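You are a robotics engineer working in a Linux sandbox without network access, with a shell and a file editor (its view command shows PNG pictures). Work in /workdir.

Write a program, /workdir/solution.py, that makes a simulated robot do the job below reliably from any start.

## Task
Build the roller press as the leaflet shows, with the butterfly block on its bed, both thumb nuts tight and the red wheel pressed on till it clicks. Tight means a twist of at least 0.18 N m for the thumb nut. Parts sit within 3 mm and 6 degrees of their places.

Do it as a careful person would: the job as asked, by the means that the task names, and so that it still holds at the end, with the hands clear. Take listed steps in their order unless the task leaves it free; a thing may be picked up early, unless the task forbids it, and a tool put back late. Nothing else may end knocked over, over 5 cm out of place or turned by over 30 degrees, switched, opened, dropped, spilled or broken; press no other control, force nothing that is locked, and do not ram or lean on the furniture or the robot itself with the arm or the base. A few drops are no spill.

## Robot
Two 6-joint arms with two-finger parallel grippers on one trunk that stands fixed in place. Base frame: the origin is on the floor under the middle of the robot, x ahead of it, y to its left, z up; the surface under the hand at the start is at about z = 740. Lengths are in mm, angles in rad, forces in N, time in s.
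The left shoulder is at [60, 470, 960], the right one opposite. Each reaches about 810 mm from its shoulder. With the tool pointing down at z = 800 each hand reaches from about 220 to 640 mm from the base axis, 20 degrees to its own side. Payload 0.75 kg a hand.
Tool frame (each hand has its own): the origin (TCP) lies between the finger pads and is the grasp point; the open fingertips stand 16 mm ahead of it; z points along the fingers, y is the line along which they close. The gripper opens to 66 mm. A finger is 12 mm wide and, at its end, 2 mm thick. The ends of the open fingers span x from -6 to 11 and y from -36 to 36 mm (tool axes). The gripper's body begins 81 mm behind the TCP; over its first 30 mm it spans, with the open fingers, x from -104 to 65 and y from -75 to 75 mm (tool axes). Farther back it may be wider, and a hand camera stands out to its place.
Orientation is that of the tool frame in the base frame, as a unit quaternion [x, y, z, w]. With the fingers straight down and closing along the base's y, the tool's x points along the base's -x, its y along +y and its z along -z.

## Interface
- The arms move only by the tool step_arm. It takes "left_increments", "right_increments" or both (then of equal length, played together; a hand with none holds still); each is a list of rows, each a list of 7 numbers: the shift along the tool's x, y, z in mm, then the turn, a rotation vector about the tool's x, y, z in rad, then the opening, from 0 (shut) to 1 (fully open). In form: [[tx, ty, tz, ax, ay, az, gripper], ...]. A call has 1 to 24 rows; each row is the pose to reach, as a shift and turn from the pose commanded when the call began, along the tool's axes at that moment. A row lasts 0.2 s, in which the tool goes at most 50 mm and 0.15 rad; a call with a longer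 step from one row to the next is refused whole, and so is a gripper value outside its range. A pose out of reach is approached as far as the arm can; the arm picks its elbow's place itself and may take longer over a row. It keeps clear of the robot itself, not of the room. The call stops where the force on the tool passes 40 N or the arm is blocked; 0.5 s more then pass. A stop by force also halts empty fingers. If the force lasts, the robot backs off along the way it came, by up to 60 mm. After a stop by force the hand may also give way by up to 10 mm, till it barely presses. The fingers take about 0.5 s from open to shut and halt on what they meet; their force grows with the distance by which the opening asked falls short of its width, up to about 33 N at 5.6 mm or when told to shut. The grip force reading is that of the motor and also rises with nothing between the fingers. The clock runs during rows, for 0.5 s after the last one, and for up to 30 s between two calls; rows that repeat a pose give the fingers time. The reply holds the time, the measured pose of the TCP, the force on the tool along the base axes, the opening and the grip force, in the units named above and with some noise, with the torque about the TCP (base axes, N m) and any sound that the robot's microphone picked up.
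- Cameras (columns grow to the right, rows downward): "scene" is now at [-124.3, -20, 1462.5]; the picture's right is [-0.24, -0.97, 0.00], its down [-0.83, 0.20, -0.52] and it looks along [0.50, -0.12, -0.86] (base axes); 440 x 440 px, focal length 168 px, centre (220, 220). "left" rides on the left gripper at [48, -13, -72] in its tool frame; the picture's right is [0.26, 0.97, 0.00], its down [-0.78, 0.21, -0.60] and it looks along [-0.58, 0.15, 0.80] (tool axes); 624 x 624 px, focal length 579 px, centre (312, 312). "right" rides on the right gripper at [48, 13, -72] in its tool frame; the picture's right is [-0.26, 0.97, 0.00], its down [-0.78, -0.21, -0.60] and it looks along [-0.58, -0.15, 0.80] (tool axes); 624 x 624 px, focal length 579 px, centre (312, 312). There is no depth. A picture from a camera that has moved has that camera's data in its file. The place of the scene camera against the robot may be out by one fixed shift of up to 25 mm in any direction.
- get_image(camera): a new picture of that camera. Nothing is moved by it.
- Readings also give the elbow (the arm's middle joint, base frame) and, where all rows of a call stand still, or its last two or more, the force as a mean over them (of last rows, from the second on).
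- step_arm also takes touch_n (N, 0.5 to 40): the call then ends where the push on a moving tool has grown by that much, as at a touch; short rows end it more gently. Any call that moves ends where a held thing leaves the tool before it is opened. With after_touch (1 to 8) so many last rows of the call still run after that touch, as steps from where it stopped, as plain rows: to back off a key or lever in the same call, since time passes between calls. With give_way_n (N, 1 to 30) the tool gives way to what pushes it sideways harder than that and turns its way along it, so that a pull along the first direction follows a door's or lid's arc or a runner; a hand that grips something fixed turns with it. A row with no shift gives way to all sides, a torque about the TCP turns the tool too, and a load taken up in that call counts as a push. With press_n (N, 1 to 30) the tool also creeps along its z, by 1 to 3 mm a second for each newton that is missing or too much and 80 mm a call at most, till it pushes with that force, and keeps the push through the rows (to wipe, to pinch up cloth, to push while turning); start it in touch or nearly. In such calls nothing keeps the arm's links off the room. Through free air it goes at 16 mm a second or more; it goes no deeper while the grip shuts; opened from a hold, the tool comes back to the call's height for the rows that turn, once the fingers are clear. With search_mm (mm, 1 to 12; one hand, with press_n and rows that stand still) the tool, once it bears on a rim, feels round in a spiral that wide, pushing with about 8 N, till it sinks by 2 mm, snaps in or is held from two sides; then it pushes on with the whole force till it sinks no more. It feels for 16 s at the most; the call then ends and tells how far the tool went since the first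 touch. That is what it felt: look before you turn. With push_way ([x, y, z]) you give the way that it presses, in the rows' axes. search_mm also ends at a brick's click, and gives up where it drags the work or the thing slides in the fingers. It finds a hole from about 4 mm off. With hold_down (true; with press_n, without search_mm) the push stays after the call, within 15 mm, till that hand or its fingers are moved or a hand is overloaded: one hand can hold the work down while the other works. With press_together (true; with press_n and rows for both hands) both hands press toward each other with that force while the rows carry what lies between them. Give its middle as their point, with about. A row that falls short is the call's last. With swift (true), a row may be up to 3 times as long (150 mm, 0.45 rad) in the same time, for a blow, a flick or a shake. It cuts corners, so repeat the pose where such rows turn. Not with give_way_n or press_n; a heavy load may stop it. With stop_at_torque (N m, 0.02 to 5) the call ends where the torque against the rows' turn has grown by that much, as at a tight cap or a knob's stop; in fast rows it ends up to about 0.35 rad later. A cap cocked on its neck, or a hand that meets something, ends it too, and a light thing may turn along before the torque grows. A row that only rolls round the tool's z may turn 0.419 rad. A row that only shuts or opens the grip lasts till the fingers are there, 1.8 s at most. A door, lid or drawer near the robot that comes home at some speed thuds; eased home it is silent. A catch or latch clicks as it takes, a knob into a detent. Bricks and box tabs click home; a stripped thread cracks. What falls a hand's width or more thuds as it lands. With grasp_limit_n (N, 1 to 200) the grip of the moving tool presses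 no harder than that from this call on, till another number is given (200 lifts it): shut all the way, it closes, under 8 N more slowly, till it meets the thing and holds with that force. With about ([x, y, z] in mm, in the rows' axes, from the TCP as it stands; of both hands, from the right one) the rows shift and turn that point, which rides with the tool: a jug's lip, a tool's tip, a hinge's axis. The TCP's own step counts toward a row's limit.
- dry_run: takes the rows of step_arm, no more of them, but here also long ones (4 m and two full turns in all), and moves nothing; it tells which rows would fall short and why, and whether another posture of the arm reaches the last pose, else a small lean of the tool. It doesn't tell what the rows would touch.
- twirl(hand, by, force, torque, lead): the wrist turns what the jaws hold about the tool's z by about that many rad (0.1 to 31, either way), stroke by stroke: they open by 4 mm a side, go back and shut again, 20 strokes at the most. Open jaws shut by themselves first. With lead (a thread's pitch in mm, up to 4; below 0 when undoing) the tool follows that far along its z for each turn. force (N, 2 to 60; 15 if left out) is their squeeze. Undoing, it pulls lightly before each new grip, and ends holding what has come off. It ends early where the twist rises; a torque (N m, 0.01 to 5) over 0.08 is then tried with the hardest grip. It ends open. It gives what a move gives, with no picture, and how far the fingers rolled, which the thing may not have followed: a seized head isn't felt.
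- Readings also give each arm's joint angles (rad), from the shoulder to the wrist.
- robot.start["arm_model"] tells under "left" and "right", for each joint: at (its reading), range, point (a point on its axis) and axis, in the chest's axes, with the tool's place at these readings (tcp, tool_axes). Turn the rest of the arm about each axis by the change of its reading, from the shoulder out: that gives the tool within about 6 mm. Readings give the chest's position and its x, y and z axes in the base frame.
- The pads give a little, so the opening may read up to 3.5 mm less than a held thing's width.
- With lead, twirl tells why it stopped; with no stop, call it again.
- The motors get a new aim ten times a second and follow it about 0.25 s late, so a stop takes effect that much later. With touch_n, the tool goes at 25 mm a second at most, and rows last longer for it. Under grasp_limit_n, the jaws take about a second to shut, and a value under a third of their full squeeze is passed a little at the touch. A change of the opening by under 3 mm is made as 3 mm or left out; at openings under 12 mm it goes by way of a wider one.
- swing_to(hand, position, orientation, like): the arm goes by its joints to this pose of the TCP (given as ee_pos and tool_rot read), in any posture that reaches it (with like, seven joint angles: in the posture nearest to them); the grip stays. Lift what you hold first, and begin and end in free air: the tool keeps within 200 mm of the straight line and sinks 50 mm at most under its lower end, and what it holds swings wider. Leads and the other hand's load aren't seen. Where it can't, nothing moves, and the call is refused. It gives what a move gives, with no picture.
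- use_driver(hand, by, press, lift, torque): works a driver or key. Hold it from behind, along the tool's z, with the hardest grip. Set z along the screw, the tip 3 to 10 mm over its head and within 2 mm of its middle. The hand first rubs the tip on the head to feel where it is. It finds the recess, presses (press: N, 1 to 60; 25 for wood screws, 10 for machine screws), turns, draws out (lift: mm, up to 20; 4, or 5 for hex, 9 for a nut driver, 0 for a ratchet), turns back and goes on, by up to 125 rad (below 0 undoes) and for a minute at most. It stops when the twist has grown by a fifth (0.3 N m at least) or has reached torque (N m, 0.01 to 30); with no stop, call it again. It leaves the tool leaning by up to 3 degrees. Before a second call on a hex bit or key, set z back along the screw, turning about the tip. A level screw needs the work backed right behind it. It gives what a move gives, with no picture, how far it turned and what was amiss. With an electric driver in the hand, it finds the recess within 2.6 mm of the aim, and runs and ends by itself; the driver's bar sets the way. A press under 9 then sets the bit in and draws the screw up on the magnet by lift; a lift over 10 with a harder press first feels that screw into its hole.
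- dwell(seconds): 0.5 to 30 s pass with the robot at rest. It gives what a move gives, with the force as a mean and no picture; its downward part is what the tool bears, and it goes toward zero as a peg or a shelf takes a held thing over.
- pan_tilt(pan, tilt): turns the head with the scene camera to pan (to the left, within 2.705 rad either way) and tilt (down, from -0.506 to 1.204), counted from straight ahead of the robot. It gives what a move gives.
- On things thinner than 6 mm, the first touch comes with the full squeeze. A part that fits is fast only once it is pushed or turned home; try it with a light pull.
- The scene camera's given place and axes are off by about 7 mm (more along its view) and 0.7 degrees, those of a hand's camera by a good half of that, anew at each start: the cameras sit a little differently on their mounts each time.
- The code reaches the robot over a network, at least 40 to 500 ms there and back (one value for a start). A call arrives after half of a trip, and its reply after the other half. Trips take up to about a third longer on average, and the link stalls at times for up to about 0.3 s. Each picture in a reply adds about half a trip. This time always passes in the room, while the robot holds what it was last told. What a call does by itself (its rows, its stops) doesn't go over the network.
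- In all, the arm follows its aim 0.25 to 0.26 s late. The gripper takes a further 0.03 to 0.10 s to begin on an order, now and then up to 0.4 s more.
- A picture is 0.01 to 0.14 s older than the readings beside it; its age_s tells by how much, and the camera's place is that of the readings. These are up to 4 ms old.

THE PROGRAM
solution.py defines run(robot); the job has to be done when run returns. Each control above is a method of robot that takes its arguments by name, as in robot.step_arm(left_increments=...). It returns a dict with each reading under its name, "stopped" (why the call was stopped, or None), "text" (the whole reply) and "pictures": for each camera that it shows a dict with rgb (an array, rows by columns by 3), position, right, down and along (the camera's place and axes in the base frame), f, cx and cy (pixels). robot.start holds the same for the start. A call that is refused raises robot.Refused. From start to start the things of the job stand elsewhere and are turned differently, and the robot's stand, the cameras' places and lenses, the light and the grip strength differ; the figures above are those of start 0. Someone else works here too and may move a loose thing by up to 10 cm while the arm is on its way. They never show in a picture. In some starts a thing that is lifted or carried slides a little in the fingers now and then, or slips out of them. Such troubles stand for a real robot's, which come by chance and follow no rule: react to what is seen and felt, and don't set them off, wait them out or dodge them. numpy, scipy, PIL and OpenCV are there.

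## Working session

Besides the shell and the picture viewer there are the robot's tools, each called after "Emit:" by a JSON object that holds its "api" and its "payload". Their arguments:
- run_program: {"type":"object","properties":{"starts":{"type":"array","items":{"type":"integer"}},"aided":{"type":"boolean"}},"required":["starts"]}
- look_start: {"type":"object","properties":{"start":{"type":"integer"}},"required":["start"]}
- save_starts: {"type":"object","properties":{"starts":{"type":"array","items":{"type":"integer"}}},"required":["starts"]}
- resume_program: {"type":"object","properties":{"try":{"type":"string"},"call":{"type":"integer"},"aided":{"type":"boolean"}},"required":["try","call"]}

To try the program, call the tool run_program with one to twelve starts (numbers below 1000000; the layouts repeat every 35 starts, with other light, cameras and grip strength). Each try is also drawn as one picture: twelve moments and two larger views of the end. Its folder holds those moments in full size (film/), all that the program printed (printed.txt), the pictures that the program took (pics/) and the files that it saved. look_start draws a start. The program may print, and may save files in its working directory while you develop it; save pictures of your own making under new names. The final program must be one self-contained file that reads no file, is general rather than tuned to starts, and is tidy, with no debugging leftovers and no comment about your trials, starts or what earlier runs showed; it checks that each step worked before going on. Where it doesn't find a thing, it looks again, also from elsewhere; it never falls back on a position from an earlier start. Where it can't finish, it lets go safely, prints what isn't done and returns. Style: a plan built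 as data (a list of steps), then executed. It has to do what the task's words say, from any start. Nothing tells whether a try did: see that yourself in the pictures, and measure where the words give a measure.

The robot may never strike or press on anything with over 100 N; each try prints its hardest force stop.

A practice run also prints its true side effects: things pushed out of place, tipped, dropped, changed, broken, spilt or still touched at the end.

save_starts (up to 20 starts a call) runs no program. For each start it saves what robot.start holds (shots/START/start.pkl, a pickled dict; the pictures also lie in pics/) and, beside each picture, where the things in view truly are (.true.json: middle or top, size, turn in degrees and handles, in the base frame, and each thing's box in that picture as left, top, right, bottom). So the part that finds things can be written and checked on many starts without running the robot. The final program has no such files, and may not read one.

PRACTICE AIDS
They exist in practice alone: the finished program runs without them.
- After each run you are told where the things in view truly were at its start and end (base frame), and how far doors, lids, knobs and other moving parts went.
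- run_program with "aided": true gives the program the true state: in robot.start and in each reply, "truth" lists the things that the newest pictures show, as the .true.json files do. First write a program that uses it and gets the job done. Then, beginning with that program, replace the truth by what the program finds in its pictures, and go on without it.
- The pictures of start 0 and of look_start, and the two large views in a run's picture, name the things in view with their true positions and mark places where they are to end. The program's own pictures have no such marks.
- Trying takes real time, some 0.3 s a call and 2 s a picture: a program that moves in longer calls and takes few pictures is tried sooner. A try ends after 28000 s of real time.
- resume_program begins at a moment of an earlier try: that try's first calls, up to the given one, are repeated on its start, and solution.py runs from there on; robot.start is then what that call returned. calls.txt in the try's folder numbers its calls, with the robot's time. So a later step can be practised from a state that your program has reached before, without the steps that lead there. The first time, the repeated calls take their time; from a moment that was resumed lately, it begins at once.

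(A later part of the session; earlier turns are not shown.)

```bash
cd /workdir/dev; cat reach.py layout.py
```

```text
from world import *

SLAB = Solid([box(-400, 1400, -1200, 1200, TABLE - 200, TABLE)], 2000)
ROBOT_PLATE = Solid([box(-400, 188, -900, 900, 600, 850)], 25)
SHELF = Solid([box(0, 500, 0, 600, -100, 310)], 25)
HAND_OUTLINE = np.insert(np.vstack([*finger_pieces(), *palm_pieces(-1, 1)]), 3, 1, axis=1)
BACK_OFF = 45.0
HOVER = 14.0
TIP = pose((4.2, 0, 15))


class Room:
    """A set of obstacles."""

    def __init__(self, obstacles):
        self.obstacles = [(solid, T, inv(T)) for solid, T in obstacles]
        self.backs = np.array([back for _, _, back in self.obstacles])
        self.low, self.high = np.array([(solid.low, solid.high) for solid, _ in obstacles]).transpose(1, 0, 2)

    def gap(self, movers, limit):
        """How near the movers come to an obstacle, or limit if that is less."""
        for solid, T in movers:
            middle = (self.backs @ T @ np.append(solid.middle, 1))[:, :3]
            apart = np.linalg.norm(middle - middle.clip(self.low, self.high), axis=1) - solid.radius
            for k in np.flatnonzero(apart < limit):
                other, _, back = self.obstacles[k]
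                M = back @ T
                limit = other.nearest(apply(M, solid.probes), limit)
                limit = solid.nearest(apply(inv(M), other.probes), limit)
                if limit <= 0:
                    return 0.0
        return limit


def obstacles(world, *but):
    """The table, the robot's own plate, the shelf to the left of the table, and the things."""
    furniture = [(SLAB, np.eye(4)), (ROBOT_PLATE, np.eye(4)), (SHELF, pose((*world.middle() + (35, 465), TABLE)))]
    return furniture + [(thing.shape, thing.pose()) for thing in world.real() if thing not in but]


def strain(q):
    """How awkward postures are: stretched out, near a joint's end, or out of reach (inf)."""
    stretched = np.maximum(0.95 - q[..., 2], 0) / 0.25
    cramped = np.maximum(0.25 - np.minimum(q - LOWEST, HIGHEST - q), 0) / 0.12
    return np.where(q[..., 2] > 0.42, stretched ** 2 + (cramped ** 2).sum(-1), np.inf)


class Grasp:
    """Where the tool is in a thing's frame while it holds it."""

    def __init__(self, across, width, point, cost, flip, lean, on_axis):
        self.width, self.lean, self.cost = width, lean, cost + (lean / 35) ** 2
        R = rot("z", 90 * (1 - across) + flip) @ DOWN
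        dip = 5 * (abs(np.sin(np.radians(lean))) + np.cos(np.radians(lean)) - 1)
        self.T = pose(np.add(point, (0, 0, dip)), R @ rot("y", lean)) @ pose(-PAD[:3, 3] * (not on_axis, 1, 1))


@functools.cache
def grasps(kind):
    leans = [0] if kind is NUT else range(-140, 141, 10) if kind in (BEARING, PRESSER) else range(-70, 71, 10)
    found = [Grasp(*pinch, flip, lean, kind is NUT) for pinch in kind.pinches for flip in (0, 180) for lean in leans]
    for grasp in found if kind is WHEEL else ():
        grasp.cost += 2.5 * (0.6 + grasp.T[0, 2])
    return found


class Berth:
    """A place at which a thing is taken up or put down, with the ways in which a hand can do so.

    The thing moves along way over the length of travel; the open hand moves along its fingers."""

    def __init__(self, kind, T, way, travel, room, spare):
        self.kind, self.T, self.room, self.spare = kind, T, room, spare
        self.way, self.travel = np.array(way, float), travel
        self.options = [(grasp, T @ twin @ grasp.T) for grasp in grasps(kind) for twin in kind.twins]
        self.index = np.repeat(np.arange(len(grasps(kind))), len(kind.twins))
        self.tools = np.array([tool for _, tool in self.options])
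        self.stations = np.stack([self.tools @ pose((0, 0, -BACK_OFF)), self.tools, shifted(self.tools, self.way * travel)], 1)
        self.crowding = np.where(self.tools[:, 2, 2] < -0.25, np.nan, np.inf)
        self.chosen = {}

    def twin(self, k):
        return self.kind.twins[k % len(self.kind.twins)]

    def opening(self, k):
        return min(self.options[k][0].width + self.spare, OPEN)

    def tightness(self, k):
        """The cost of the hand's coming close to other things with option k."""
        if np.isnan(self.crowding[k]):
            grasp, tool = self.options[k]
            sweep = [(tool @ pose((0, 0, -back)), self.opening(k)) for back in np.linspace(0, BACK_OFF, 4)]
            sweep += [(shifted(tool, self.way * up), grasp.width) for up in np.arange(self.travel, 0, -15)]
            gap = 6.0
            for T, opening in sweep:
                gap = gap and self.room.gap(hand_solids(T, opening), gap)
            self.crowding[k] = ((6 - gap) / 3) ** 2 if gap > 0.9 else np.inf
        return self.crowding[k]

    def strains(self, arm, frames=np.eye(4), wanted=True):
        """The arm's strain for each option that is wanted, with the berth put into each of the frames."""
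        live = np.flatnonzero((self.crowding != np.inf) & wanted)
        tools = frames[..., None, None, :, :] @ self.stations[live]
        q = arm.joints(tools, rough=True)
        costs = np.full(frames.shape[:-2] + (len(self.options),), np.inf)
        x, z = np.moveaxis(tools[..., 1:, [0, 2], :] @ HAND_OUTLINE.T, -2, 0)
        steady = (abs(q - q[..., 1:2, :]).max((-1, -2)) < 1) & ((x > ROBOT_PLATE.high[0]) | (z > ROBOT_PLATE.high[2])).all((-1, -2))
        costs[..., live] = np.where(steady, strain(q) @ (0.2, 0.4, 0.4), np.inf)
        return costs

    def best(self, arm):
        """For each grasp, the cheapest option and its cost."""
        if arm not in self.chosen:
            costs = self.strains(arm).reshape(-1, len(self.kind.twins))
            for g, row in enumerate(costs):
                least = np.inf
                for k in np.argsort(row):
                    row[k] = row[k] + self.tightness(g * len(row) + k) if row[k] < least - 0.3 else np.inf
                    least = min(least, row[k])
            self.chosen[arm] = np.arange(len(costs)) * costs.shape[1] + costs.argmin(1), costs.min(1)
        return self.chosen[arm]

    def costs_in(self, arms, frames, given):
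        """The least cost in each of the frames, over the arms and over the grasps that have a cost given."""
        costs = []
        for arm, prior in zip(arms, given):
            prior = (prior + np.array([grasp.cost for grasp in grasps(self.kind)]))[self.index]
            own = [self.tightness(k) if cost < prior.min() + 4 else np.inf for k, cost in enumerate(prior)] + prior
            costs.append((self.strains(arm, frames, own < own.min() + 4) + own).min(1))
        return np.min(costs, axis=0)

    def costs(self, arms):
        return [self.best(arm)[1] for arm in arms]


class Hold:
    """Stands in for the berth of a thing that is in a hand already: only the grasp that it is held by will do."""

    def __init__(self, thing):
        self.arm, self.count = thing.carrier, len(grasps(thing.kind))

        def unlike(option):
            grasp, twin = grasps(thing.kind)[option[0]], option[1]
            return np.linalg.norm(untwist(thing.place.value @ twin @ grasp.T) / spread(4, 8)) + abs(grasp.width - self.arm.width)

        self.index, twin = min(itertools.product(range(self.count), thing.kind.twins), key=unlike)
        thing.turn(twin)

    def best(self, arm):
        return np.zeros(self.count, int), np.where((np.arange(self.count) == self.index) & (arm is self.arm), 0, np.inf)

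    def costs(self, arms):
        return [self.best(arm)[1] for arm in arms]


class Carry:
    """The easiest way for one of the arms to take a thing from one berth to another in one grip."""

    def __init__(self, thing, pick, place, arms):
        self.thing, self.pick, self.place = thing, pick, place
        own = [grasp.cost for grasp in grasps(thing.kind)]
        costs = np.add(pick.costs(arms), place.costs(arms)) + own
        a, g = np.unravel_index(costs.argmin(), costs.shape)
        self.cost, self.arm, self.grasp = costs[a, g], arms[a], grasps(thing.kind)[g]
        self.taking, self.putting = pick.best(self.arm)[0][g], place.best(self.arm)[0][g]


def movers(arm, q, held):
    """The parts of an arm that may meet something, with what it holds."""
    solids = arm_solids(arm, q)[:4]
    return solids + [(thing.shape, solids[2][1] @ thing.place.value) for thing in held]


def route(arm, goal, room, held, margin=18.0):
    """A clear way to the goal, as three paths of joint angles: up and out, across, and in. None if there is none."""

    @functools.cache
    def clear(a, b, need):
        count = int(abs(np.subtract(b, a)) @ (600, 600, 450, 200, 250, 120) / 25) + 2
        stations = np.random.default_rng(0).permutation(np.linspace(a, b, count))
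        return all(room.gap(movers(arm, q, held), need) >= need for q in stations)

    def open_path(path, need):
        return all(clear(tuple(a), tuple(b), need) for a, b in zip(path, path[1:]))

    def ways_out(q):
        T, gap = arm.tool(q), room.gap(movers(arm, q, held), margin)
        home = unit((arm.shoulder - T)[:3, 3] * (1, 1, 0))
        ways = [np.array([q])]
        for lean in (np.zeros(3), 0.55 * home, -T[:3, 2] / max(-T[2, 2], 0.5) * (1, 1, 0)):
            way = [q, *arm.joints(np.array([shifted(T, up * (lean + UP)) for up in range(30, 181, 30)]))]
            for n in range(1, len(way)):
                if not (abs(way[n] - way[n - 1]).max() < 0.5 and open_path(way[n - 1:n + 1], 0.6 * gap - 0.5)):
                    break
                ways.append(np.array(way[:n + 1]))
        return ways

    legs = [(out, np.array([out[-1], *over, back[-1]]), back[::-1]) for out, back, over
            in itertools.product(ways_out(arm.q), ways_out(goal), ([], [parked(arm)]))]
    legs.sort(key=lambda paths: np.linalg.norm(np.diff(np.vstack(paths), axis=0)[:, :3], axis=1).sum())
    for need in (margin, margin / 2):
        for paths in legs:
            if all(clear(end, end, need) for end in map(tuple, paths[1])) and open_path(paths[1], need):
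                return [path[1:] for path in paths]
    return None


def parked(arm):
    return arm.joints(pose((290, 0.9 * arm.shoulder[1, 3], 1020), DOWN))


def views(arm, focus, bearings, slopes, distances):
    """The joints and the camera poses at which an arm's camera looks at the focus."""
    ahead = np.degrees(np.arctan2(*(focus - arm.shoulder[:3, 3])[1::-1]))
    turns = Rotation.from_euler("ZY", [(ahead + b, s) for b in bearings for s in slopes], degrees=True).as_matrix()
    cameras = np.array([pose(focus - d * R[:, 0], R[:, [1, 2, 0]]) for R in turns for d in distances])
    q = arm.joints(cameras @ inv(arm.lens.value))
    easy = strain(q) < 3
    return q[easy], cameras[easy]


def poke(arm, point, room):
    """The easiest pose in which an arm's shut fingertips bear on a point from above; None if there is none."""
    turns = [(lean, rot("zxz", (-a, lean, a + yaw))) for lean in (0, 15, 30) for a in range(0, 360 if lean else 1, 45)
             for yaw in range(0, 360, 30)]
    tools = np.array([pose(point, R @ DOWN) @ inv(TIP) for _, R in turns])
    q = arm.joints(np.stack([tools, shifted(tools, (0, 0, 30))], 1))
    costs = strain(q).mean(1) + [(lean / 25) ** 2 for lean, _ in turns] + 0.2 * abs(q[:, 0] - arm.q).max(1)
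    for k in np.argsort(costs)[:np.isfinite(costs).sum()]:
        if room.gap(hand_solids(shifted(tools[k], (0, 0, 8)), 0, arm.name), 4) >= 4:
            return tools[k]
    return None
from reach import *

LIFT = 22.0
DETOUR = 9.0


def pick_berth(world, thing, *gone):
    if thing.carrier in world.arms:
        return Hold(thing)
    return Berth(thing.kind, thing.pose(), UP, LIFT, Room(obstacles(world, thing, *gone)), 10)


def place_berth(step, frame, room):
    way = frame[:3, :3] @ step.way
    return Berth(step.kind, shifted(frame @ step.place, way * step.short), way, step.travel + HOVER - step.short, room, 7)


def choose_site(world, steps):
    """The pose for the base, near the table's front edge, from which the arms can build with the least trouble."""
    base, (x, y) = world.of(BASE)[0], world.middle()
    here, gone = base.pose(), [base]
    ys, yaws = np.arange(-45, 86, 10) + y, np.arange(0, 360, 9)
    sites = np.array([pose((max(x - 140, 305), b, here[2, 3]), rot("z", yaw)) for b in ys for yaw in yaws])
    costs = abs((np.tile(yaws, len(ys)) - yaw_of(here) + 180) % 360 - 180) / 25 + 8 * sites[:, 0, 0] ** 2
    built = [(BASE.shape, np.eye(4)), (SLAB, pose((0, 0, -here[2, 3])))]
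    for step in steps:
        place = place_berth(step, np.eye(4), Room(built))
        built.append((step.kind.shape, step.place))
        things = sorted(set(world.of(step.kind)) - set(gone), key=lambda thing: thing.middle()[0])[:1]
        detour = place.costs_in(world.arms, sites, (0, 0)) + DETOUR
        direct = [place.costs_in(world.arms, sites, pick_berth(world, thing, *gone).costs(world.arms)) for thing in things]
        costs += np.min([detour, *direct], axis=0, initial=80)
        gone += things
    costs = uniform_filter(costs.reshape(len(ys), -1), 3, mode=("nearest", "wrap")).ravel()
    others = [thing for thing in world.real() if thing is not base]
    boards = Room([(thing.shape, thing.pose()) for thing in others])
    parts = Room([(thing.shape, thing.pose()) for thing in others if thing.kind is not BOARD])
    for site in sites[np.argsort(costs)]:
        if boards.gap([(BASE.shape, site)], 8) >= 8 and parts.gap([(BASE.shape, site)], 25) >= 25:
            return site
    return here


def free_spots(world, thing):
    """Points between the arms at which a thing can stand clear of the others, on the table or on a board."""
    x, y = world.middle()
    radius = np.linalg.norm((thing.shape.corners - thing.shape.middle)[:, :2], axis=1).max()
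    others = [apply(other.pose(), other.shape.corners) for other in world.real() if other is not thing and other.kind is not BOARD]
    spots = np.array([(a, b, TABLE) for a in np.arange(max(x - 175, 240), 560, 20) for b in np.arange(-260, 261, 20)])
    clear = spots[:, 0] - radius / 2 > x - 190
    for corners in others + world.stands:
        outline = ConvexHull(corners[:, :2]).equations
        clear &= (spots[:, :2] @ outline[:, :2].T + outline[:, 2]).max(1) > radius + 16
    for board in world.of(BOARD):
        outside = (abs(apply(inv(board.pose()), spots)[:, :2]) - board.shape.high[:2]).max(1)
        clear &= abs(outside) > min(radius, 38) + 6
        spots[outside < 0, 2] += board.shape.high[2]
    return spots[clear]


def relay(world, thing, pick, *onward):
    """The carry that brings a thing to a spot on the table, from which it can go on to the berths given, and the whole cost."""
    kind = thing.kind
    standing = pose(-kind.shape.middle * (1, 1, 0) - (0, 0, kind.shape.low[2]))
    spot = Berth(kind, standing, UP, LIFT, Room([(SLAB, pose((0, 0, -TABLE)))]), 10)
    yaws = range(0, 360 // (1 + kind.same_turned), 20) if kind is not NUT else [0]
    frames = np.array([pose(point, rot("z", yaw)) for point in free_spots(world, thing) for yaw in yaws])
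    room, best = Room(obstacles(world, thing)), (np.inf, None)
    if len(frames):
        costs = sum(spot.costs_in(world.arms, frames, berth.costs(world.arms)) for berth in (pick, *onward))
        for _ in range(12):
            k = costs.argmin()
            if costs[k] >= best[0] - 0.5:
                break
            real = Berth(kind, frames[k] @ standing, UP, LIFT, room, 10)
            carries = [Carry(thing, pick, real, world.arms), *(Carry(thing, real, place, world.arms) for place in onward)]
            best = min(best, (sum(carry.cost for carry in carries), carries[0]), key=lambda choice: choice[0])
            costs += 3 * (np.linalg.norm(frames[:, :3, 3] - frames[k, :3, 3], axis=1) < 30)
    return best


def next_carry(world, things, place):
    """The carry with which one of the things is best begun on its way to a place; None if there is none."""
    direct = [Carry(thing, pick_berth(world, thing), place, world.arms) for thing in things]
    choices = [(carry.cost, carry) for carry in direct]
    if min(cost for cost, _ in choices) > DETOUR:
        relays = [relay(world, carry.thing, carry.pick, place) for carry in direct]
        choices += [(cost + DETOUR - 3, carry) for cost, carry in relays]
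    cost, carry = min(choices, key=lambda choice: choice[0])
    return carry if cost < np.inf else None
```

```bash
cd /workdir/dev; cat scout.py hands.py job.py
```

```text
from layout import *
from body import *


class Scout:
    """Takes the arms about safely and finds things with their cameras."""

    def __init__(self, robot):
        self.robot, self.body = robot, Body(robot)
        self.world = World(self.body.belief, self.body.arms)
        self.head = Head(self.body.belief, robot.start)
        self.lenses = {arm: Picture(robot.start["pictures"][arm.name], arm, []) for arm in self.body.arms}

    def look(self, eye):
        return self.world.picture(self.robot.get_image(camera=eye.name)["pictures"][eye.name], eye)

    def held(self, arm):
        return [thing for thing in self.world.things if thing.carrier is arm]

    def room(self, arm, *but):
        return Room(obstacles(self.world, *self.held(arm), *but) + arm_solids(self.body.other(arm)))

    def travel(self, arm, q):
        """Takes an arm to a posture by a clear path. False if there is none."""
        paths = route(arm, q, self.room(arm), self.held(arm))
        for path, speed in zip(paths or (), (18, 32, 14)):
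            if len(path):
                self.body.follow(arm, path, speed)
        return paths is not None

    def go(self, arm, q):
        """Takes an arm to a posture; the other arm makes way if need be."""
        if np.isnan(q).any():
            raise Trouble(f"a pose is out of the {arm.name} arm's reach")
        other = self.body.other(arm)
        roomy = Room(arm_solids(other)).gap(movers(arm, q, self.held(arm)), 70) >= 70
        if not (roomy and self.travel(arm, q) or self.park(other) and self.travel(arm, q)):
            raise Trouble(f"no clear path for the {arm.name} arm")

    def park(self, arm):
        return abs(arm.q - parked(arm)).max() < 0.1 or self.travel(arm, parked(arm))

    def sight(self, arm, camera, points, blockers):
        """Which points an arm's camera would show from a pose."""
        back = inv(camera)
        fingers = [(solid, T, 2) for solid, T in hand_solids(inv(arm.lens.value), arm.width)[:2]]
        return self.lenses[arm].shows(apply(back, points), fingers + [(solid, back @ T, 1) for solid, T in blockers])

    def visit(self, arm, choices, also=()):
        """Takes an arm to the first of some postures that is clear, also of the solids given. False if none is."""
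        room = Room(obstacles(self.world, *self.held(arm)) + arm_solids(self.body.other(arm)) + list(also))
        for q in choices:
            if room.gap(movers(arm, q, self.held(arm)), 25) >= 25 and self.travel(arm, q):
                self.body.relax(arm)
                return True
        return False

    def face(self, arm, focus, subjects, also=(), bearings=range(-60, 61, 15), slopes=(25, 35, 45, 55), distances=(230, 280, 330, 390)):
        """Turns an arm's camera on the focus from where it best shows the subjects' edges near there."""
        q, cameras = views(arm, focus, bearings, slopes, distances)
        standing = [(thing.shape, thing.pose()) for thing in self.world.real() if thing.carrier not in self.body.arms]
        blockers = [(shape, T) for shape, T in standing if np.linalg.norm(apply(T, shape.middle) - focus) < 200] + list(also)
        worth = np.array([1 / np.linalg.norm(camera[:3, 3] - focus) for camera in cameras]) * np.exp(-0.3 * abs(q - arm.q).max(1))
        for shape, T in subjects:
            points = apply(T, shape.probes)
            points = points[np.argsort(np.linalg.norm(points - focus, axis=1))[:300]][::4]
            others = [(solid, P) for solid, P in blockers if not np.allclose(P, T)]
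            worth *= [self.sight(arm, camera, points, others).mean() + 0.02 for camera in cameras]
        return self.visit(arm, q[np.argsort(-worth)], also)

    def study(self, eye, kinds=PARTS):
        """Takes a picture, checks the known things against it and seeks those that are missing."""
        picture = self.look(eye)
        self.world.review(picture)
        for kind in kinds:
            if sum(thing.credit > 0.6 for thing in self.world.of(kind)) < kind.count:
                self.world.search(picture, kind)

    def get_bearings(self):
        """Finds the base and its surroundings, and learns from it how the arms and cameras truly sit."""
        for arm in self.body.arms:
            self.body.regain(arm)
            self.body.follow(arm, [parked(arm)])
            self.world.match_fingers(self.look(arm))
        self.study(self.head, (LEAFLET, BASE, BOARD))
        base = self.find(BASE)
        base.lay_flat()
        for arm in self.body.arms:
            for bearing in (-35, 0, 35):
                if self.face(arm, base.middle(), [(base.shape, base.pose())], bearings=(bearing - 10, bearing, bearing + 10),
                             slopes=(40, 50, 60), distances=(300, 360)):
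                    self.study(arm, (BOARD,))
            self.park(arm)

    def sweep(self, kinds, done, near=None, most=24):
        """Looks over the table from one place after another, first near a point if given, till done() holds."""
        if done():
            return True
        x, y = self.world.middle()
        grid = np.array([(a, b, TABLE + 15) for a in np.arange(x - 170, x + 330, 40) for b in np.arange(y - 520, y + 460, 40)])
        grid = grid[[self.world.on_table(point) for point in grid]]
        need = np.where(grid[:, 0] < x + 160, 1, 0.3)
        if near is not None:
            need = 0.02 * need + np.exp(-(np.linalg.norm(grid - near, axis=1) / 90) ** 2)
        options = []
        for arm in self.body.arms:
            for focus in grid[::5]:
                for q, camera in zip(*views(arm, focus, (-30, 0, 30), (50, 65), (320,))):
                    close = np.linalg.norm(grid - camera[:3, 3], axis=1) < 430
                    options.append((arm, q, close & self.sight(arm, camera, grid, [])))
        for _ in range(most):
            if done():
                return True
            options.sort(key=lambda option: -(option[2] @ need) * np.exp(-0.15 * abs(option[1] - option[0].q).max()))
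            while options and not self.visit(options[0][0], [options[0][1]]):
                options.pop(0)
            if options:
                arm, _, shown = options.pop(0)
                need[shown] *= 0.3
                self.study(arm, kinds)
        return done()

    def loose(self, kind, credit=0.25):
        return [thing for thing in self.world.of(kind) if thing.carrier is None and thing.credit > credit]

    def recount(self):
        """Looks round the places where things have gone missing."""
        for kind, near in list(self.world.missed.items()):
            if kind in PARTS:
                self.sweep([kind], lambda: sum(thing.credit > 0.3 for thing in self.world.of(kind)) == kind.count, near, 10)
        self.world.missed = {}

    def find(self, kind):
        """A loose thing of a kind; if none is known, it is looked for."""
        if not self.sweep([kind], lambda: self.loose(kind)):
            raise Trouble(f"no {kind.name} is to be seen")
        return self.loose(kind)[0]

    def survey(self):
        kinds = (*PARTS, BOARD)
        self.sweep(kinds, lambda: all(len(self.loose(kind, 0.4)) == kind.count for kind in kinds), most=20)
        self.world.missed = {}
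        self.world.stands = [apply(thing.pose(), thing.shape.corners) for thing in self.world.real()
                             if thing.kind in (CHEEK, REST, DRIVE, ROLLER, WHEEL, BED, BRIDGE)]
from scout import *


class Hands(Scout):
    """Takes things up and puts them down, by sight."""

    def watch(self, eye, *things):
        """Takes a picture and measures the things in it; gives the fit of the last."""
        picture = self.look(eye)
        return [self.world.match(picture, thing) for thing in things][-1]

    def inspect(self, eye, thing):
        """Makes sure from close by that a loose thing lies as was thought."""
        before = thing.pose()
        fit = self.world.examine(self.look(eye), thing)
        if fit is None or fit.quality < 0.33:
            self.world.forget(thing)
            raise Trouble(f"the {thing.kind.name} is not where it was")
        if unlike(thing.shape, before, thing.pose(), 12, 15):
            raise Trouble(f"the {thing.kind.name} lies otherwise than it seemed")

    def take(self, arm, thing, berth, k):
        """Shuts a hand on a loose thing in the way of a berth's option."""
        grasp = berth.options[k][0]
        thing.turn(berth.twin(k))
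        ready = lambda back: thing.pose() @ grasp.T @ pose((0, 0, -back))
        self.go(arm, arm.joints(ready(BACK_OFF)))
        if arm.opening < OPEN:
            self.body.grip(arm, OPEN)
        self.inspect(arm, thing)
        arm.opening = berth.opening(k)
        self.body.line(arm, ready(18), 6)
        self.watch(arm, thing)
        self.body.line(arm, ready(0), 5)
        if np.linalg.norm((arm.tool() - ready(0))[:3, 3] @ ready(0)[:3, :3] * (1, 0.6, 0.6)) > 1.5:
            self.body.advance(arm, (0, 0, 0), ready(0)[:3, 3], ready(0)[:3, 2])
        self.body.relax(arm)
        self.body.grip(arm, 0)
        if not -5 < arm.width - grasp.width < 2.5:
            thing.unsettle(5, 10)
            raise Trouble(f"the {thing.kind.name} is not between the fingers")
        thing.hand_to(arm)
        thing.width, thing.way_out = arm.width, np.array(UP)
        self.belief.loosen(thing.place, grip_cov(inv(grasp.T), (0.7, 3, 0.7), (4, 1.5, 4)))
        J = np.zeros((6, len(self.belief.cov)))
        J[:, thing.place.at] = adjoint(thing.place.value)
        self.belief.impose(J, -untwist(thing.place.value @ grasp.T), spread((1e3, 0.5, 1e3), (1, 1e3, 1)))

    def check_grip(self, arm, thing, hold):
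        """Makes sure that a thing is still between the fingers, and about as it was planned for."""
        if arm.width < thing.width - 6:
            raise Trouble(f"the {thing.kind.name} has slipped out")
        thing.slide(1, 1.5)
        self.world.match_held(self.look(arm), thing)
        if unlike(thing.shape, hold, thing.place.value, 7, 10):
            raise Trouble(f"the {thing.kind.name} has slid in the fingers")

    def release(self, arm, opening, carrier=None):
        """Lets go of what a hand holds, and draws the hand back."""
        self.body.relax(arm)
        for thing in self.held(arm):
            thing.hand_to(carrier)
        self.body.grip(arm, opening)
        self.body.line(arm, arm.tool() @ pose((0, 0, -BACK_OFF)), 8)
        self.body.grip(arm, OPEN)

    def carry(self, carry):
        """Takes a thing up, if it is not in the hand yet, and brings it to the start of its way into a berth."""
        arm, thing, place = carry.arm, carry.thing, carry.place
        loose = thing.carrier is None
        if loose:
            self.take(arm, thing, carry.pick, carry.taking)
        thing.turn(inv(place.twin(carry.putting)))
        hold = thing.place.value
        if loose:
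            self.body.line(arm, shifted(arm.tool(), (0, 0, LIFT)), 6, free=False)
            self.draw_back(arm)
            self.check_grip(arm, thing, hold)
        self.go(arm, arm.joints(shifted(place.T, place.way * place.travel) @ inv(thing.place.value)))
        self.check_grip(arm, thing, hold)
        thing.opening = place.opening(carry.putting)

    def set_down(self, carry):
        """Stands a held thing on the spot that it hangs over."""
        arm, thing = carry.arm, carry.thing
        self.body.line(arm, carry.place.T @ inv(thing.place.value), 4, press=(thing.place.value[:3, 3], np.array([0, 0, -3])))
        self.release(arm, thing.opening)
        thing.unsettle(2, 3)
        self.world.examine(self.look(arm), thing)

    def draw_back(self, arm):
        """Takes a hand, with what it holds, clear of the things that it is among."""
        for _ in range(4):
            held = self.held(arm)
            if self.room(arm).gap(movers(arm, arm.q, held), 2) >= 2:
                return
            self.body.line(arm, shifted(arm.tool(), 22 * (held[0].way_out if held else -arm.tool()[:3, 2])), 6, free=False)

    def haul(self, arm, base, stops):
        """Drags the base over the table through some poses."""
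        hold = inv(base.place.value)
        for T in stops:
            for _ in range(3):
                self.body.follow(arm, [arm.joints(T @ hold)], 6, free=False, load=0.9 * arm.lag())
                if np.linalg.norm(untwist(inv(T @ hold) @ arm.tool()) / spread(14, 9)) < 1:
                    break
            else:
                return

    def bear_on(self, arm, point, force):
        """Presses down on a point with shut fingertips, and leaves them pressing."""
        T = poke(arm, point, self.room(arm))
        if T is None:
            raise Trouble(f"the {arm.name} hand cannot press there")
        self.go(arm, arm.joints(shifted(T, (0, 0, 30))))
        self.body.grip(arm, 0)
        self.body.line(arm, shifted(T, (0, 0, 6)), 6)
        self.body.advance(arm, TIP[:3, 3], point, -np.array(UP), 4)
        self.body.press(arm, TIP[:3, 3], -force * np.array(UP))

    def let_up(self, arm):
        self.body.relax(arm)
        self.body.line(arm, shifted(arm.tool(), (0, 0, 35)), 8, free=False)
        self.body.grip(arm, OPEN)

    def observe(self, arm, thing, host, T):
        """Turns the other hand's camera on the place where a thing is about to enter its host."""
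        tool = T @ inv(thing.place.value)
        also = hand_solids(tool, arm.width, arm.name) + arm_solids(arm)
        focus = apply(T, thing.shape.middle * (1, 1, 0))
        return self.face(self.body.other(arm), focus, [(thing.shape, T), (host.shape, host.pose())], also)


def unlike(shape, A, B, mm, degrees):
    """Whether two poses of a shape differ by more than so much."""
    turn = np.linalg.norm(untwist(inv(A) @ B)[3:])
    if shape.spin is not None:
        turn = np.linalg.norm(A[:3, shape.spin] - B[:3, shape.spin])
    return np.linalg.norm(apply(A, shape.middle) - apply(B, shape.middle)) > mm or turn > np.radians(degrees)
from hands import *


class Job(Hands):
    """Builds the press."""

    def __init__(self, robot):
        super().__init__(robot)
        self.belief, self.steps, self.base = self.body.belief, leaflet_steps(), None

    def drag_base(self, site):
        base, lane = self.base, self.world.middle()[1] + 16
        here = base.pose()
        turn = (yaw_of(site) - yaw_of(here) + 180) % 360 - 180
        marks = np.array([(*here[:2, 3], 0), (here[0, 3], lane, 0), (site[0, 3] + 25, lane, turn), (*site[:2, 3], turn)])
        run = np.r_[0, np.cumsum(np.linalg.norm(np.diff(marks, axis=0) * (1, 1, 1.5), axis=1))]
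        marks = np.array([np.interp(np.linspace(0, run[-1], int(run[-1] / 14) + 2), run, column) for column in marks.T]).T
        stops = np.array([pose((x, y, here[2, 3]), rot("z", yaw_of(here) + a)) for x, y, a in marks])
        berth = Berth(BASE, here, UP, 0, Room(obstacles(self.world, base)), 6)
        best = []
        for arm in self.body.arms:
            q = arm.joints(stops[:, None] @ inv(here) @ berth.tools)
            goes = np.cumprod((strain(q) < 5) & (abs(np.diff(q, axis=0, prepend=q[:1])).max(2) < 0.6), axis=0)
            costs = berth.strains(arm) + [grasp.cost for grasp, _ in berth.options] + 20 * (1 - goes.mean(0))
            costs += [berth.tightness(k) if cost < np.inf else 0 for k, cost in enumerate(costs)]
            best.append((costs.min(), arm, costs.argmin(), goes[:, costs.argmin()].sum()))
        _, arm, k, count = min(best, key=lambda choice: choice[0])
        self.park(self.body.other(arm))
        self.take(arm, base, berth, k)
        self.haul(arm, base, stops[1:count])
        self.release(arm, berth.opening(k))
        base.unsettle((6, 6, 0), (0, 0, 6))
        base.lay_flat()
        self.body.grip(arm, OPEN)
        self.park(arm)
        for eye in self.body.arms:
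            self.face(eye, base.middle(), [(base.shape, base.pose())], slopes=(40, 50, 60), distances=(300, 360))
            self.watch(eye, base)

    def host(self, step):
        return self.base if step.host is None else step.host.thing

    def target(self, step, out=0.0):
        """The pose of a step's part, so many mm before its place."""
        return self.frame(step) @ shifted(step.place, step.way * out)

    def frame(self, step):
        """The base's pose as the part that guides a step has it."""
        return self.base.pose() if step.host is None else step.host.thing.pose() @ inv(step.host.place)

    def lift(self, carry):
        arm, thing = carry.arm, carry.thing
        self.park(self.body.other(arm))
        self.take(arm, thing, carry.pick, carry.taking)
        self.body.line(arm, shifted(arm.tool(), (0, 0, LIFT)), 6, free=False)
        thing.unsettle(1, 1.5)
        self.watch(arm, thing)
        thing.turn(inv(carry.place.twin(carry.putting)))

    def set_down(self, carry):
        arm, thing = carry.arm, carry.thing
        over = lambda up: shifted(carry.place.T, (0, 0, up)) @ inv(thing.place.value)
        self.go(arm, arm.joints(over(LIFT)))
        thing.unsettle(1, 1.5)
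        self.watch(arm, thing)
        self.body.line(arm, over(-5), 3, free=False)
        self.release(arm, carry.place.opening(carry.putting))
        thing.unsettle(2, 3)
        self.body.grip(arm, OPEN)
        self.watch(arm, thing)

    def fetch(self, step):
        things = self.loose(step.kind)
        for _ in range(3):
            place = place_berth(step, self.frame(step), Room(obstacles(self.world)))
            carry = next_carry(self.world, things, place)
            if carry is None:
                raise Trouble(f"no way to grip the {step.kind.name}")
            self.lift(carry)
            if carry.place is place:
                step.thing, step.opening = carry.thing, place.opening(carry.putting)
                return
            self.set_down(carry)
            things = [carry.thing]

    def insert(self, step):
        thing, host = step.thing, self.host(step)
        arm, hosts = thing.carrier, list(dict.fromkeys([self.base, host]))
        way = self.base.pose()[:3, :3] @ step.way
        self.go(arm, arm.joints(self.target(step, step.travel + HOVER) @ inv(thing.place.value)))
        thing.unsettle(1, 1.5)
        seen = self.observe(arm, thing, host, self.target(step, step.travel + 4))
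        eyes = [arm] + [self.body.other(arm)] * seen
        for eye in eyes:
            self.watch(eye, *hosts, thing)
        self.body.line(arm, self.target(step, step.travel + 4) @ inv(thing.place.value), 5)
        self.align(arm, thing, lambda: self.target(step, step.travel + 3), eyes, hosts)
        if not self.enter(arm, thing, self.target(step, step.travel)[:3, 3], way):
            raise Trouble(f"the {step.kind.name} does not go in")
        self.body.line(arm, self.target(step, step.short or -2.5) @ inv(thing.place.value), 4, free=False)
        self.release(arm, step.opening, self.base)
        thing.unsettle(1, 1.5)
        for eye in eyes:
            self.watch(eye, *hosts, thing)
```

```bash
cd /workdir/dev; cat x_dev.py x_spy.py x_try.py mk.py build.py lg.sh off.py sh.py
```

```text
import os, sys, time, pickle, io, base64, zlib, traceback
from PIL import Image
np.set_printoptions(precision=2, suppress=True, linewidth=200)
cv2.setNumThreads(1)
G_ = globals()
def _names():
    out = {}
    for k, v in list(G_.items()):
        if isinstance(v, (Kind, Solid)) or (isinstance(v, type) and v.__module__ == Kind.__module__): out[id(v)] = k
        if isinstance(v, Kind): out[id(v.shape)] = k + '.shape'
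    return out
def dumps(obj, robot):
    N = _names(); N[id(robot)] = 'ROBOT'; f = io.BytesIO(); p = pickle.Pickler(f)
    p.persistent_id = lambda o: N.get(id(o))
    class P(pickle.Pickler):
        def persistent_id(self, o): return N.get(id(o))
    P(f).dump(obj); return f.getvalue()
def loads(b, robot):
    class U(pickle.Unpickler):
        def persistent_load(self, k): return robot if k == 'ROBOT' else eval(k, G_)
    return U(io.BytesIO(b)).load()
class Spy:
    """Counts calls and logs them."""
    def __init__(self, robot, n=0):
        self.r, self.n, self.start, self.Refused, self.truth, self.clock = robot, n, robot.start, robot.Refused, robot.start.get('truth'), 0
        self.f = open('log.txt', 'w')
    def log(self, *a): print(f'[{self.n} {self.clock:.0f}]', *a, file=self.f, flush=True)
    def __getattr__(self, name):
        def call(**k):
            self.n += 1
            r = getattr(self.r, name)(**k)
            self.clock = r.get('clock', self.clock)
            if name == 'get_image': self.truth = r.get('truth')
            if name not in ('get_image', 'step_arm', 'swing_to') or r.get('stopped') or 'out of reach' in r['text'] or 'sound' in r['text'].lower() and 'sound: none' not in r['text'].lower():
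                self.log(name, {a: b for a, b in k.items() if 'incr' not in a}, '|'.join(l for l in r['text'].split('\n') if not l.startswith(('left_', 'right_', 'chest', 'head', 'clock')) and 'joints allow' not in l))
            return r
        return call
def overlay(w, pic, name, things=None):
    im = cv2.resize(pic.rgb, None, fx=1.5, fy=1.5, interpolation=cv2.INTER_CUBIC)
    for t in things or [t for t in w.real() if t.kind is not BOARD]:
        u = pic.edge_lines(t.shape, inv(pic.pose()) @ t.pose(), w.blockers(pic, t), 400)[0]
        for p in (u + .5) * 1.5 - .5: cv2.circle(im, tuple((p * 16).astype(int)), 12, (255, 0, 255), -1, cv2.LINE_AA, 4)
    Image.fromarray(im if pic.eye.name == 'scene' else im[::-1, ::-1]).save(name + '.jpg', quality=88)
def say(*a): SPY.log(*a)
def ypr(T): return Rotation.from_matrix(T[:3, :3]).as_euler('xyz', True)
def six(T): return np.r_[T[:3, 3], ypr(T)].round(1)
def spy_on(cls, name, after=None, before=None):
    f = getattr(cls, name)
    def g(self, *a, **k):
        if before: before(self, *a, **k)
        r = f(self, *a, **k)
        if after: after(self, r, *a, **k)
        return r
    setattr(cls, name, g)
def begin(robot, make):
    global SPY, JOB
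    if 'STATE' in G_:
        SPY = Spy(robot, STATE_N); JOB = loads(open(STATE, 'rb').read(), SPY)
    else:
        SPY = Spy(robot); JOB = make(SPY)
    return JOB
def checkpoint(tag):
    open(f'cp_{SPY.n}.pkl', 'wb').write(dumps(JOB, SPY)); say('CHECKPOINT', tag, f'cpu {time.process_time():.0f}')
def rel(t):
    return six(inv(JOB.base.pose()) @ t.pose()) if getattr(JOB, 'base', None) else ''
def _watch(self, eye, *things):
    picture = self.look(eye); fits = []
    for t in things:
        fits.append(self.world.match(picture, t))
    overlay(self.world, picture, f'o{SPY.n:04d}', list(things))
    say('  watch', eye.name, ' | '.join(f'{t.kind.name} ' + (f'q{f.quality:.2f} sh{f.share:.2f} su{f.surprise:.0f}' if f else 'none') for t, f in zip(things, fits)), rel(things[-1]) if things[-1].kind is not BASE else six(things[-1].pose()))
    return fits[-1]
Hands.watch = _watch
spy_on(World, 'review', after=lambda w, r, p: overlay(w, p, f'o{SPY.n:04d}'))
spy_on(Hands, 'take', before=lambda s, a, t, b, k: say('take', a.name, t.kind.name, 'lean', b.options[k][0].lean, 'w', b.options[k][0].width, six(t.pose())), after=lambda s, r, a, t, b, k: say('  took', a.width, six(t.place.value @ b.options[k][0].T)))
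spy_on(Hands, 'release', before=lambda s, a, *r: say('release', [rel(t) for t in s.held(a)], 'lag', (a.lag() * 1000).round(0), a.force))
def _nudged(b, r, arm, point, target, *a, **k):
    if VERBOSE: say('    nudge miss', (target - apply(arm.tool(), point)).round(2), [rel(t) for t in JOB.held(arm)], 'lag', (arm.lag() * 1000).round(0), arm.force)
spy_on(Body, 'nudge', after=_nudged)
VERBOSE = True
def _pre(b, arm, path, *a, **k): arm._q0 = arm.q.copy(); arm._w0 = arm.way.copy()
def _post(b, r, arm, path, *a, **k):
    if JOINTS and abs(path[-1] - arm._q0).max() < 0.06:
        f = lambda v: ' '.join(f'{x:5.1f}' for x in v * 1000)
        n = 3 if abs(path[-1] - arm._q0)[3:].max() < 1e-5 else 6
        say('      ask', f((path[-1] - arm._q0)[:n]), '| miss', f(path[-1] - arm.q), '| aim-q', f((arm.aim - arm.q)[:3]), '| trim', f(arm.trim[:3, 0]), ';', f(arm.trim[:3, 1]))
spy_on(Body, 'follow', before=_pre, after=_post)
JOINTS = False

def _sent(b, r, aims, **k):
    with open('motors.txt', 'a') as f:
        for a in aims: print(SPY.n, int(a.name == 'left'), *a.q, *a.aim, *a.way, *b.reply[a.name + '_ft_force'], *b.reply[a.name + '_torque'], a.width, file=f)
spy_on(Body, 'send', after=_sent)
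def run(robot):
    S = begin(robot, Job)
    try:
        for st in S.steps[FROM:TO]:
            if st.thing is None: S.fetch(st); checkpoint('fetched')
            S.insert(st); checkpoint('inserted')
    except Exception: say(traceback.format_exc()); print(traceback.format_exc()[-300:])
FROM, TO = 2, 13
import sys
from build import build
mods='geo belief arm body shape parts sight world reach layout scout'.split()+[m for m in ('hands','job') if __import__('os').path.exists(f'/workdir/dev/{m}.py')]
head='import os\nos.environ["OPENBLAS_NUM_THREADS"]="1"\n'
extra=''
if len(sys.argv)>3:
    import glob
    extra=f"\nSTATE='{glob.glob(f'/workdir/runs/{sys.argv[2]}*/cp_{sys.argv[3]}.pkl')[0]}';STATE_N={sys.argv[3]}\n"
build(mods+['x_dev','x_spy',sys.argv[1]],extra=extra,head=head)
import sys,re
def build(mods,out='/workdir/solution.py',extra='',head=''):
    imports=[];body=[]
    for m in mods:
        t=open(f'/workdir/dev/{m}.py').read();keep=[]
        for l in t.split('\n'):
            if re.match(r'from \w+ import \*',l): continue
            if re.match(r'(import|from) [\w.]+',l):
                if l not in imports: imports.append(l)
            else: keep.append(l)
        body.append('\n'.join(keep).strip('\n'))
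    src=head+'\n'.join(imports)+'\n\n\n'+'\n\n\n'.join(body)+'\n'+extra
    open(out,'w').write(src);compile(src,out,'exec')
if __name__=='__main__': build(sys.argv[1:])
sed 's/array//g; s/\[ */[/g; s/  */ /g; s/\([0-9]\)\.\([] ]\)/\1\2/g' /workdir/runs/$1*/log.txt | cut -c1-${2:-170}
"""Offline: exec the current dev build and load a checkpoint:  exec(open('off.py').read()); S=load('018',125)"""
import glob,os,sys
os.environ["OPENBLAS_NUM_THREADS"]="1"
import build as _b
_b.build('geo belief arm body shape parts sight world reach layout scout hands job x_dev'.split(),out='/tmp/off_sol.py')
exec(compile(open('/tmp/off_sol.py').read(),'/tmp/off_sol.py','exec'))
def load(run,n,robot=None): return loads(open(glob.glob(f'/workdir/runs/{run}*/cp_{n}.pkl')[0],'rb').read(),robot)
import sys,glob
from PIL import Image,ImageDraw
# sh.py RUN cols size n1 n2 ... (or last:N)
run,cols,size=sys.argv[1],int(sys.argv[2]),int(sys.argv[3])
f=sorted(glob.glob(f'/workdir/runs/{run}*/o*.jpg'));sel=[]
for a in sys.argv[4:]:
    if a.startswith('last:'): sel+=f[-int(a[5:]):]
    elif '-' in a: lo,hi=map(int,a.split('-'));sel+=[p for p in f if lo<=int(p[-8:-4])<=hi]
    else: sel+=[p for p in f if int(p[-8:-4])==int(a)]
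W=Image.new('RGB',(cols*size,(len(sel)+cols-1)//cols*size))
for i,p in enumerate(sel):
    m=Image.open(p).resize((size,size),Image.LANCZOS);ImageDraw.Draw(m).text((3,3),p[-8:-4],fill=(255,255,0));W.paste(m,(i%cols*size,i//cols*size))
W.save('/tmp/a.png')
```

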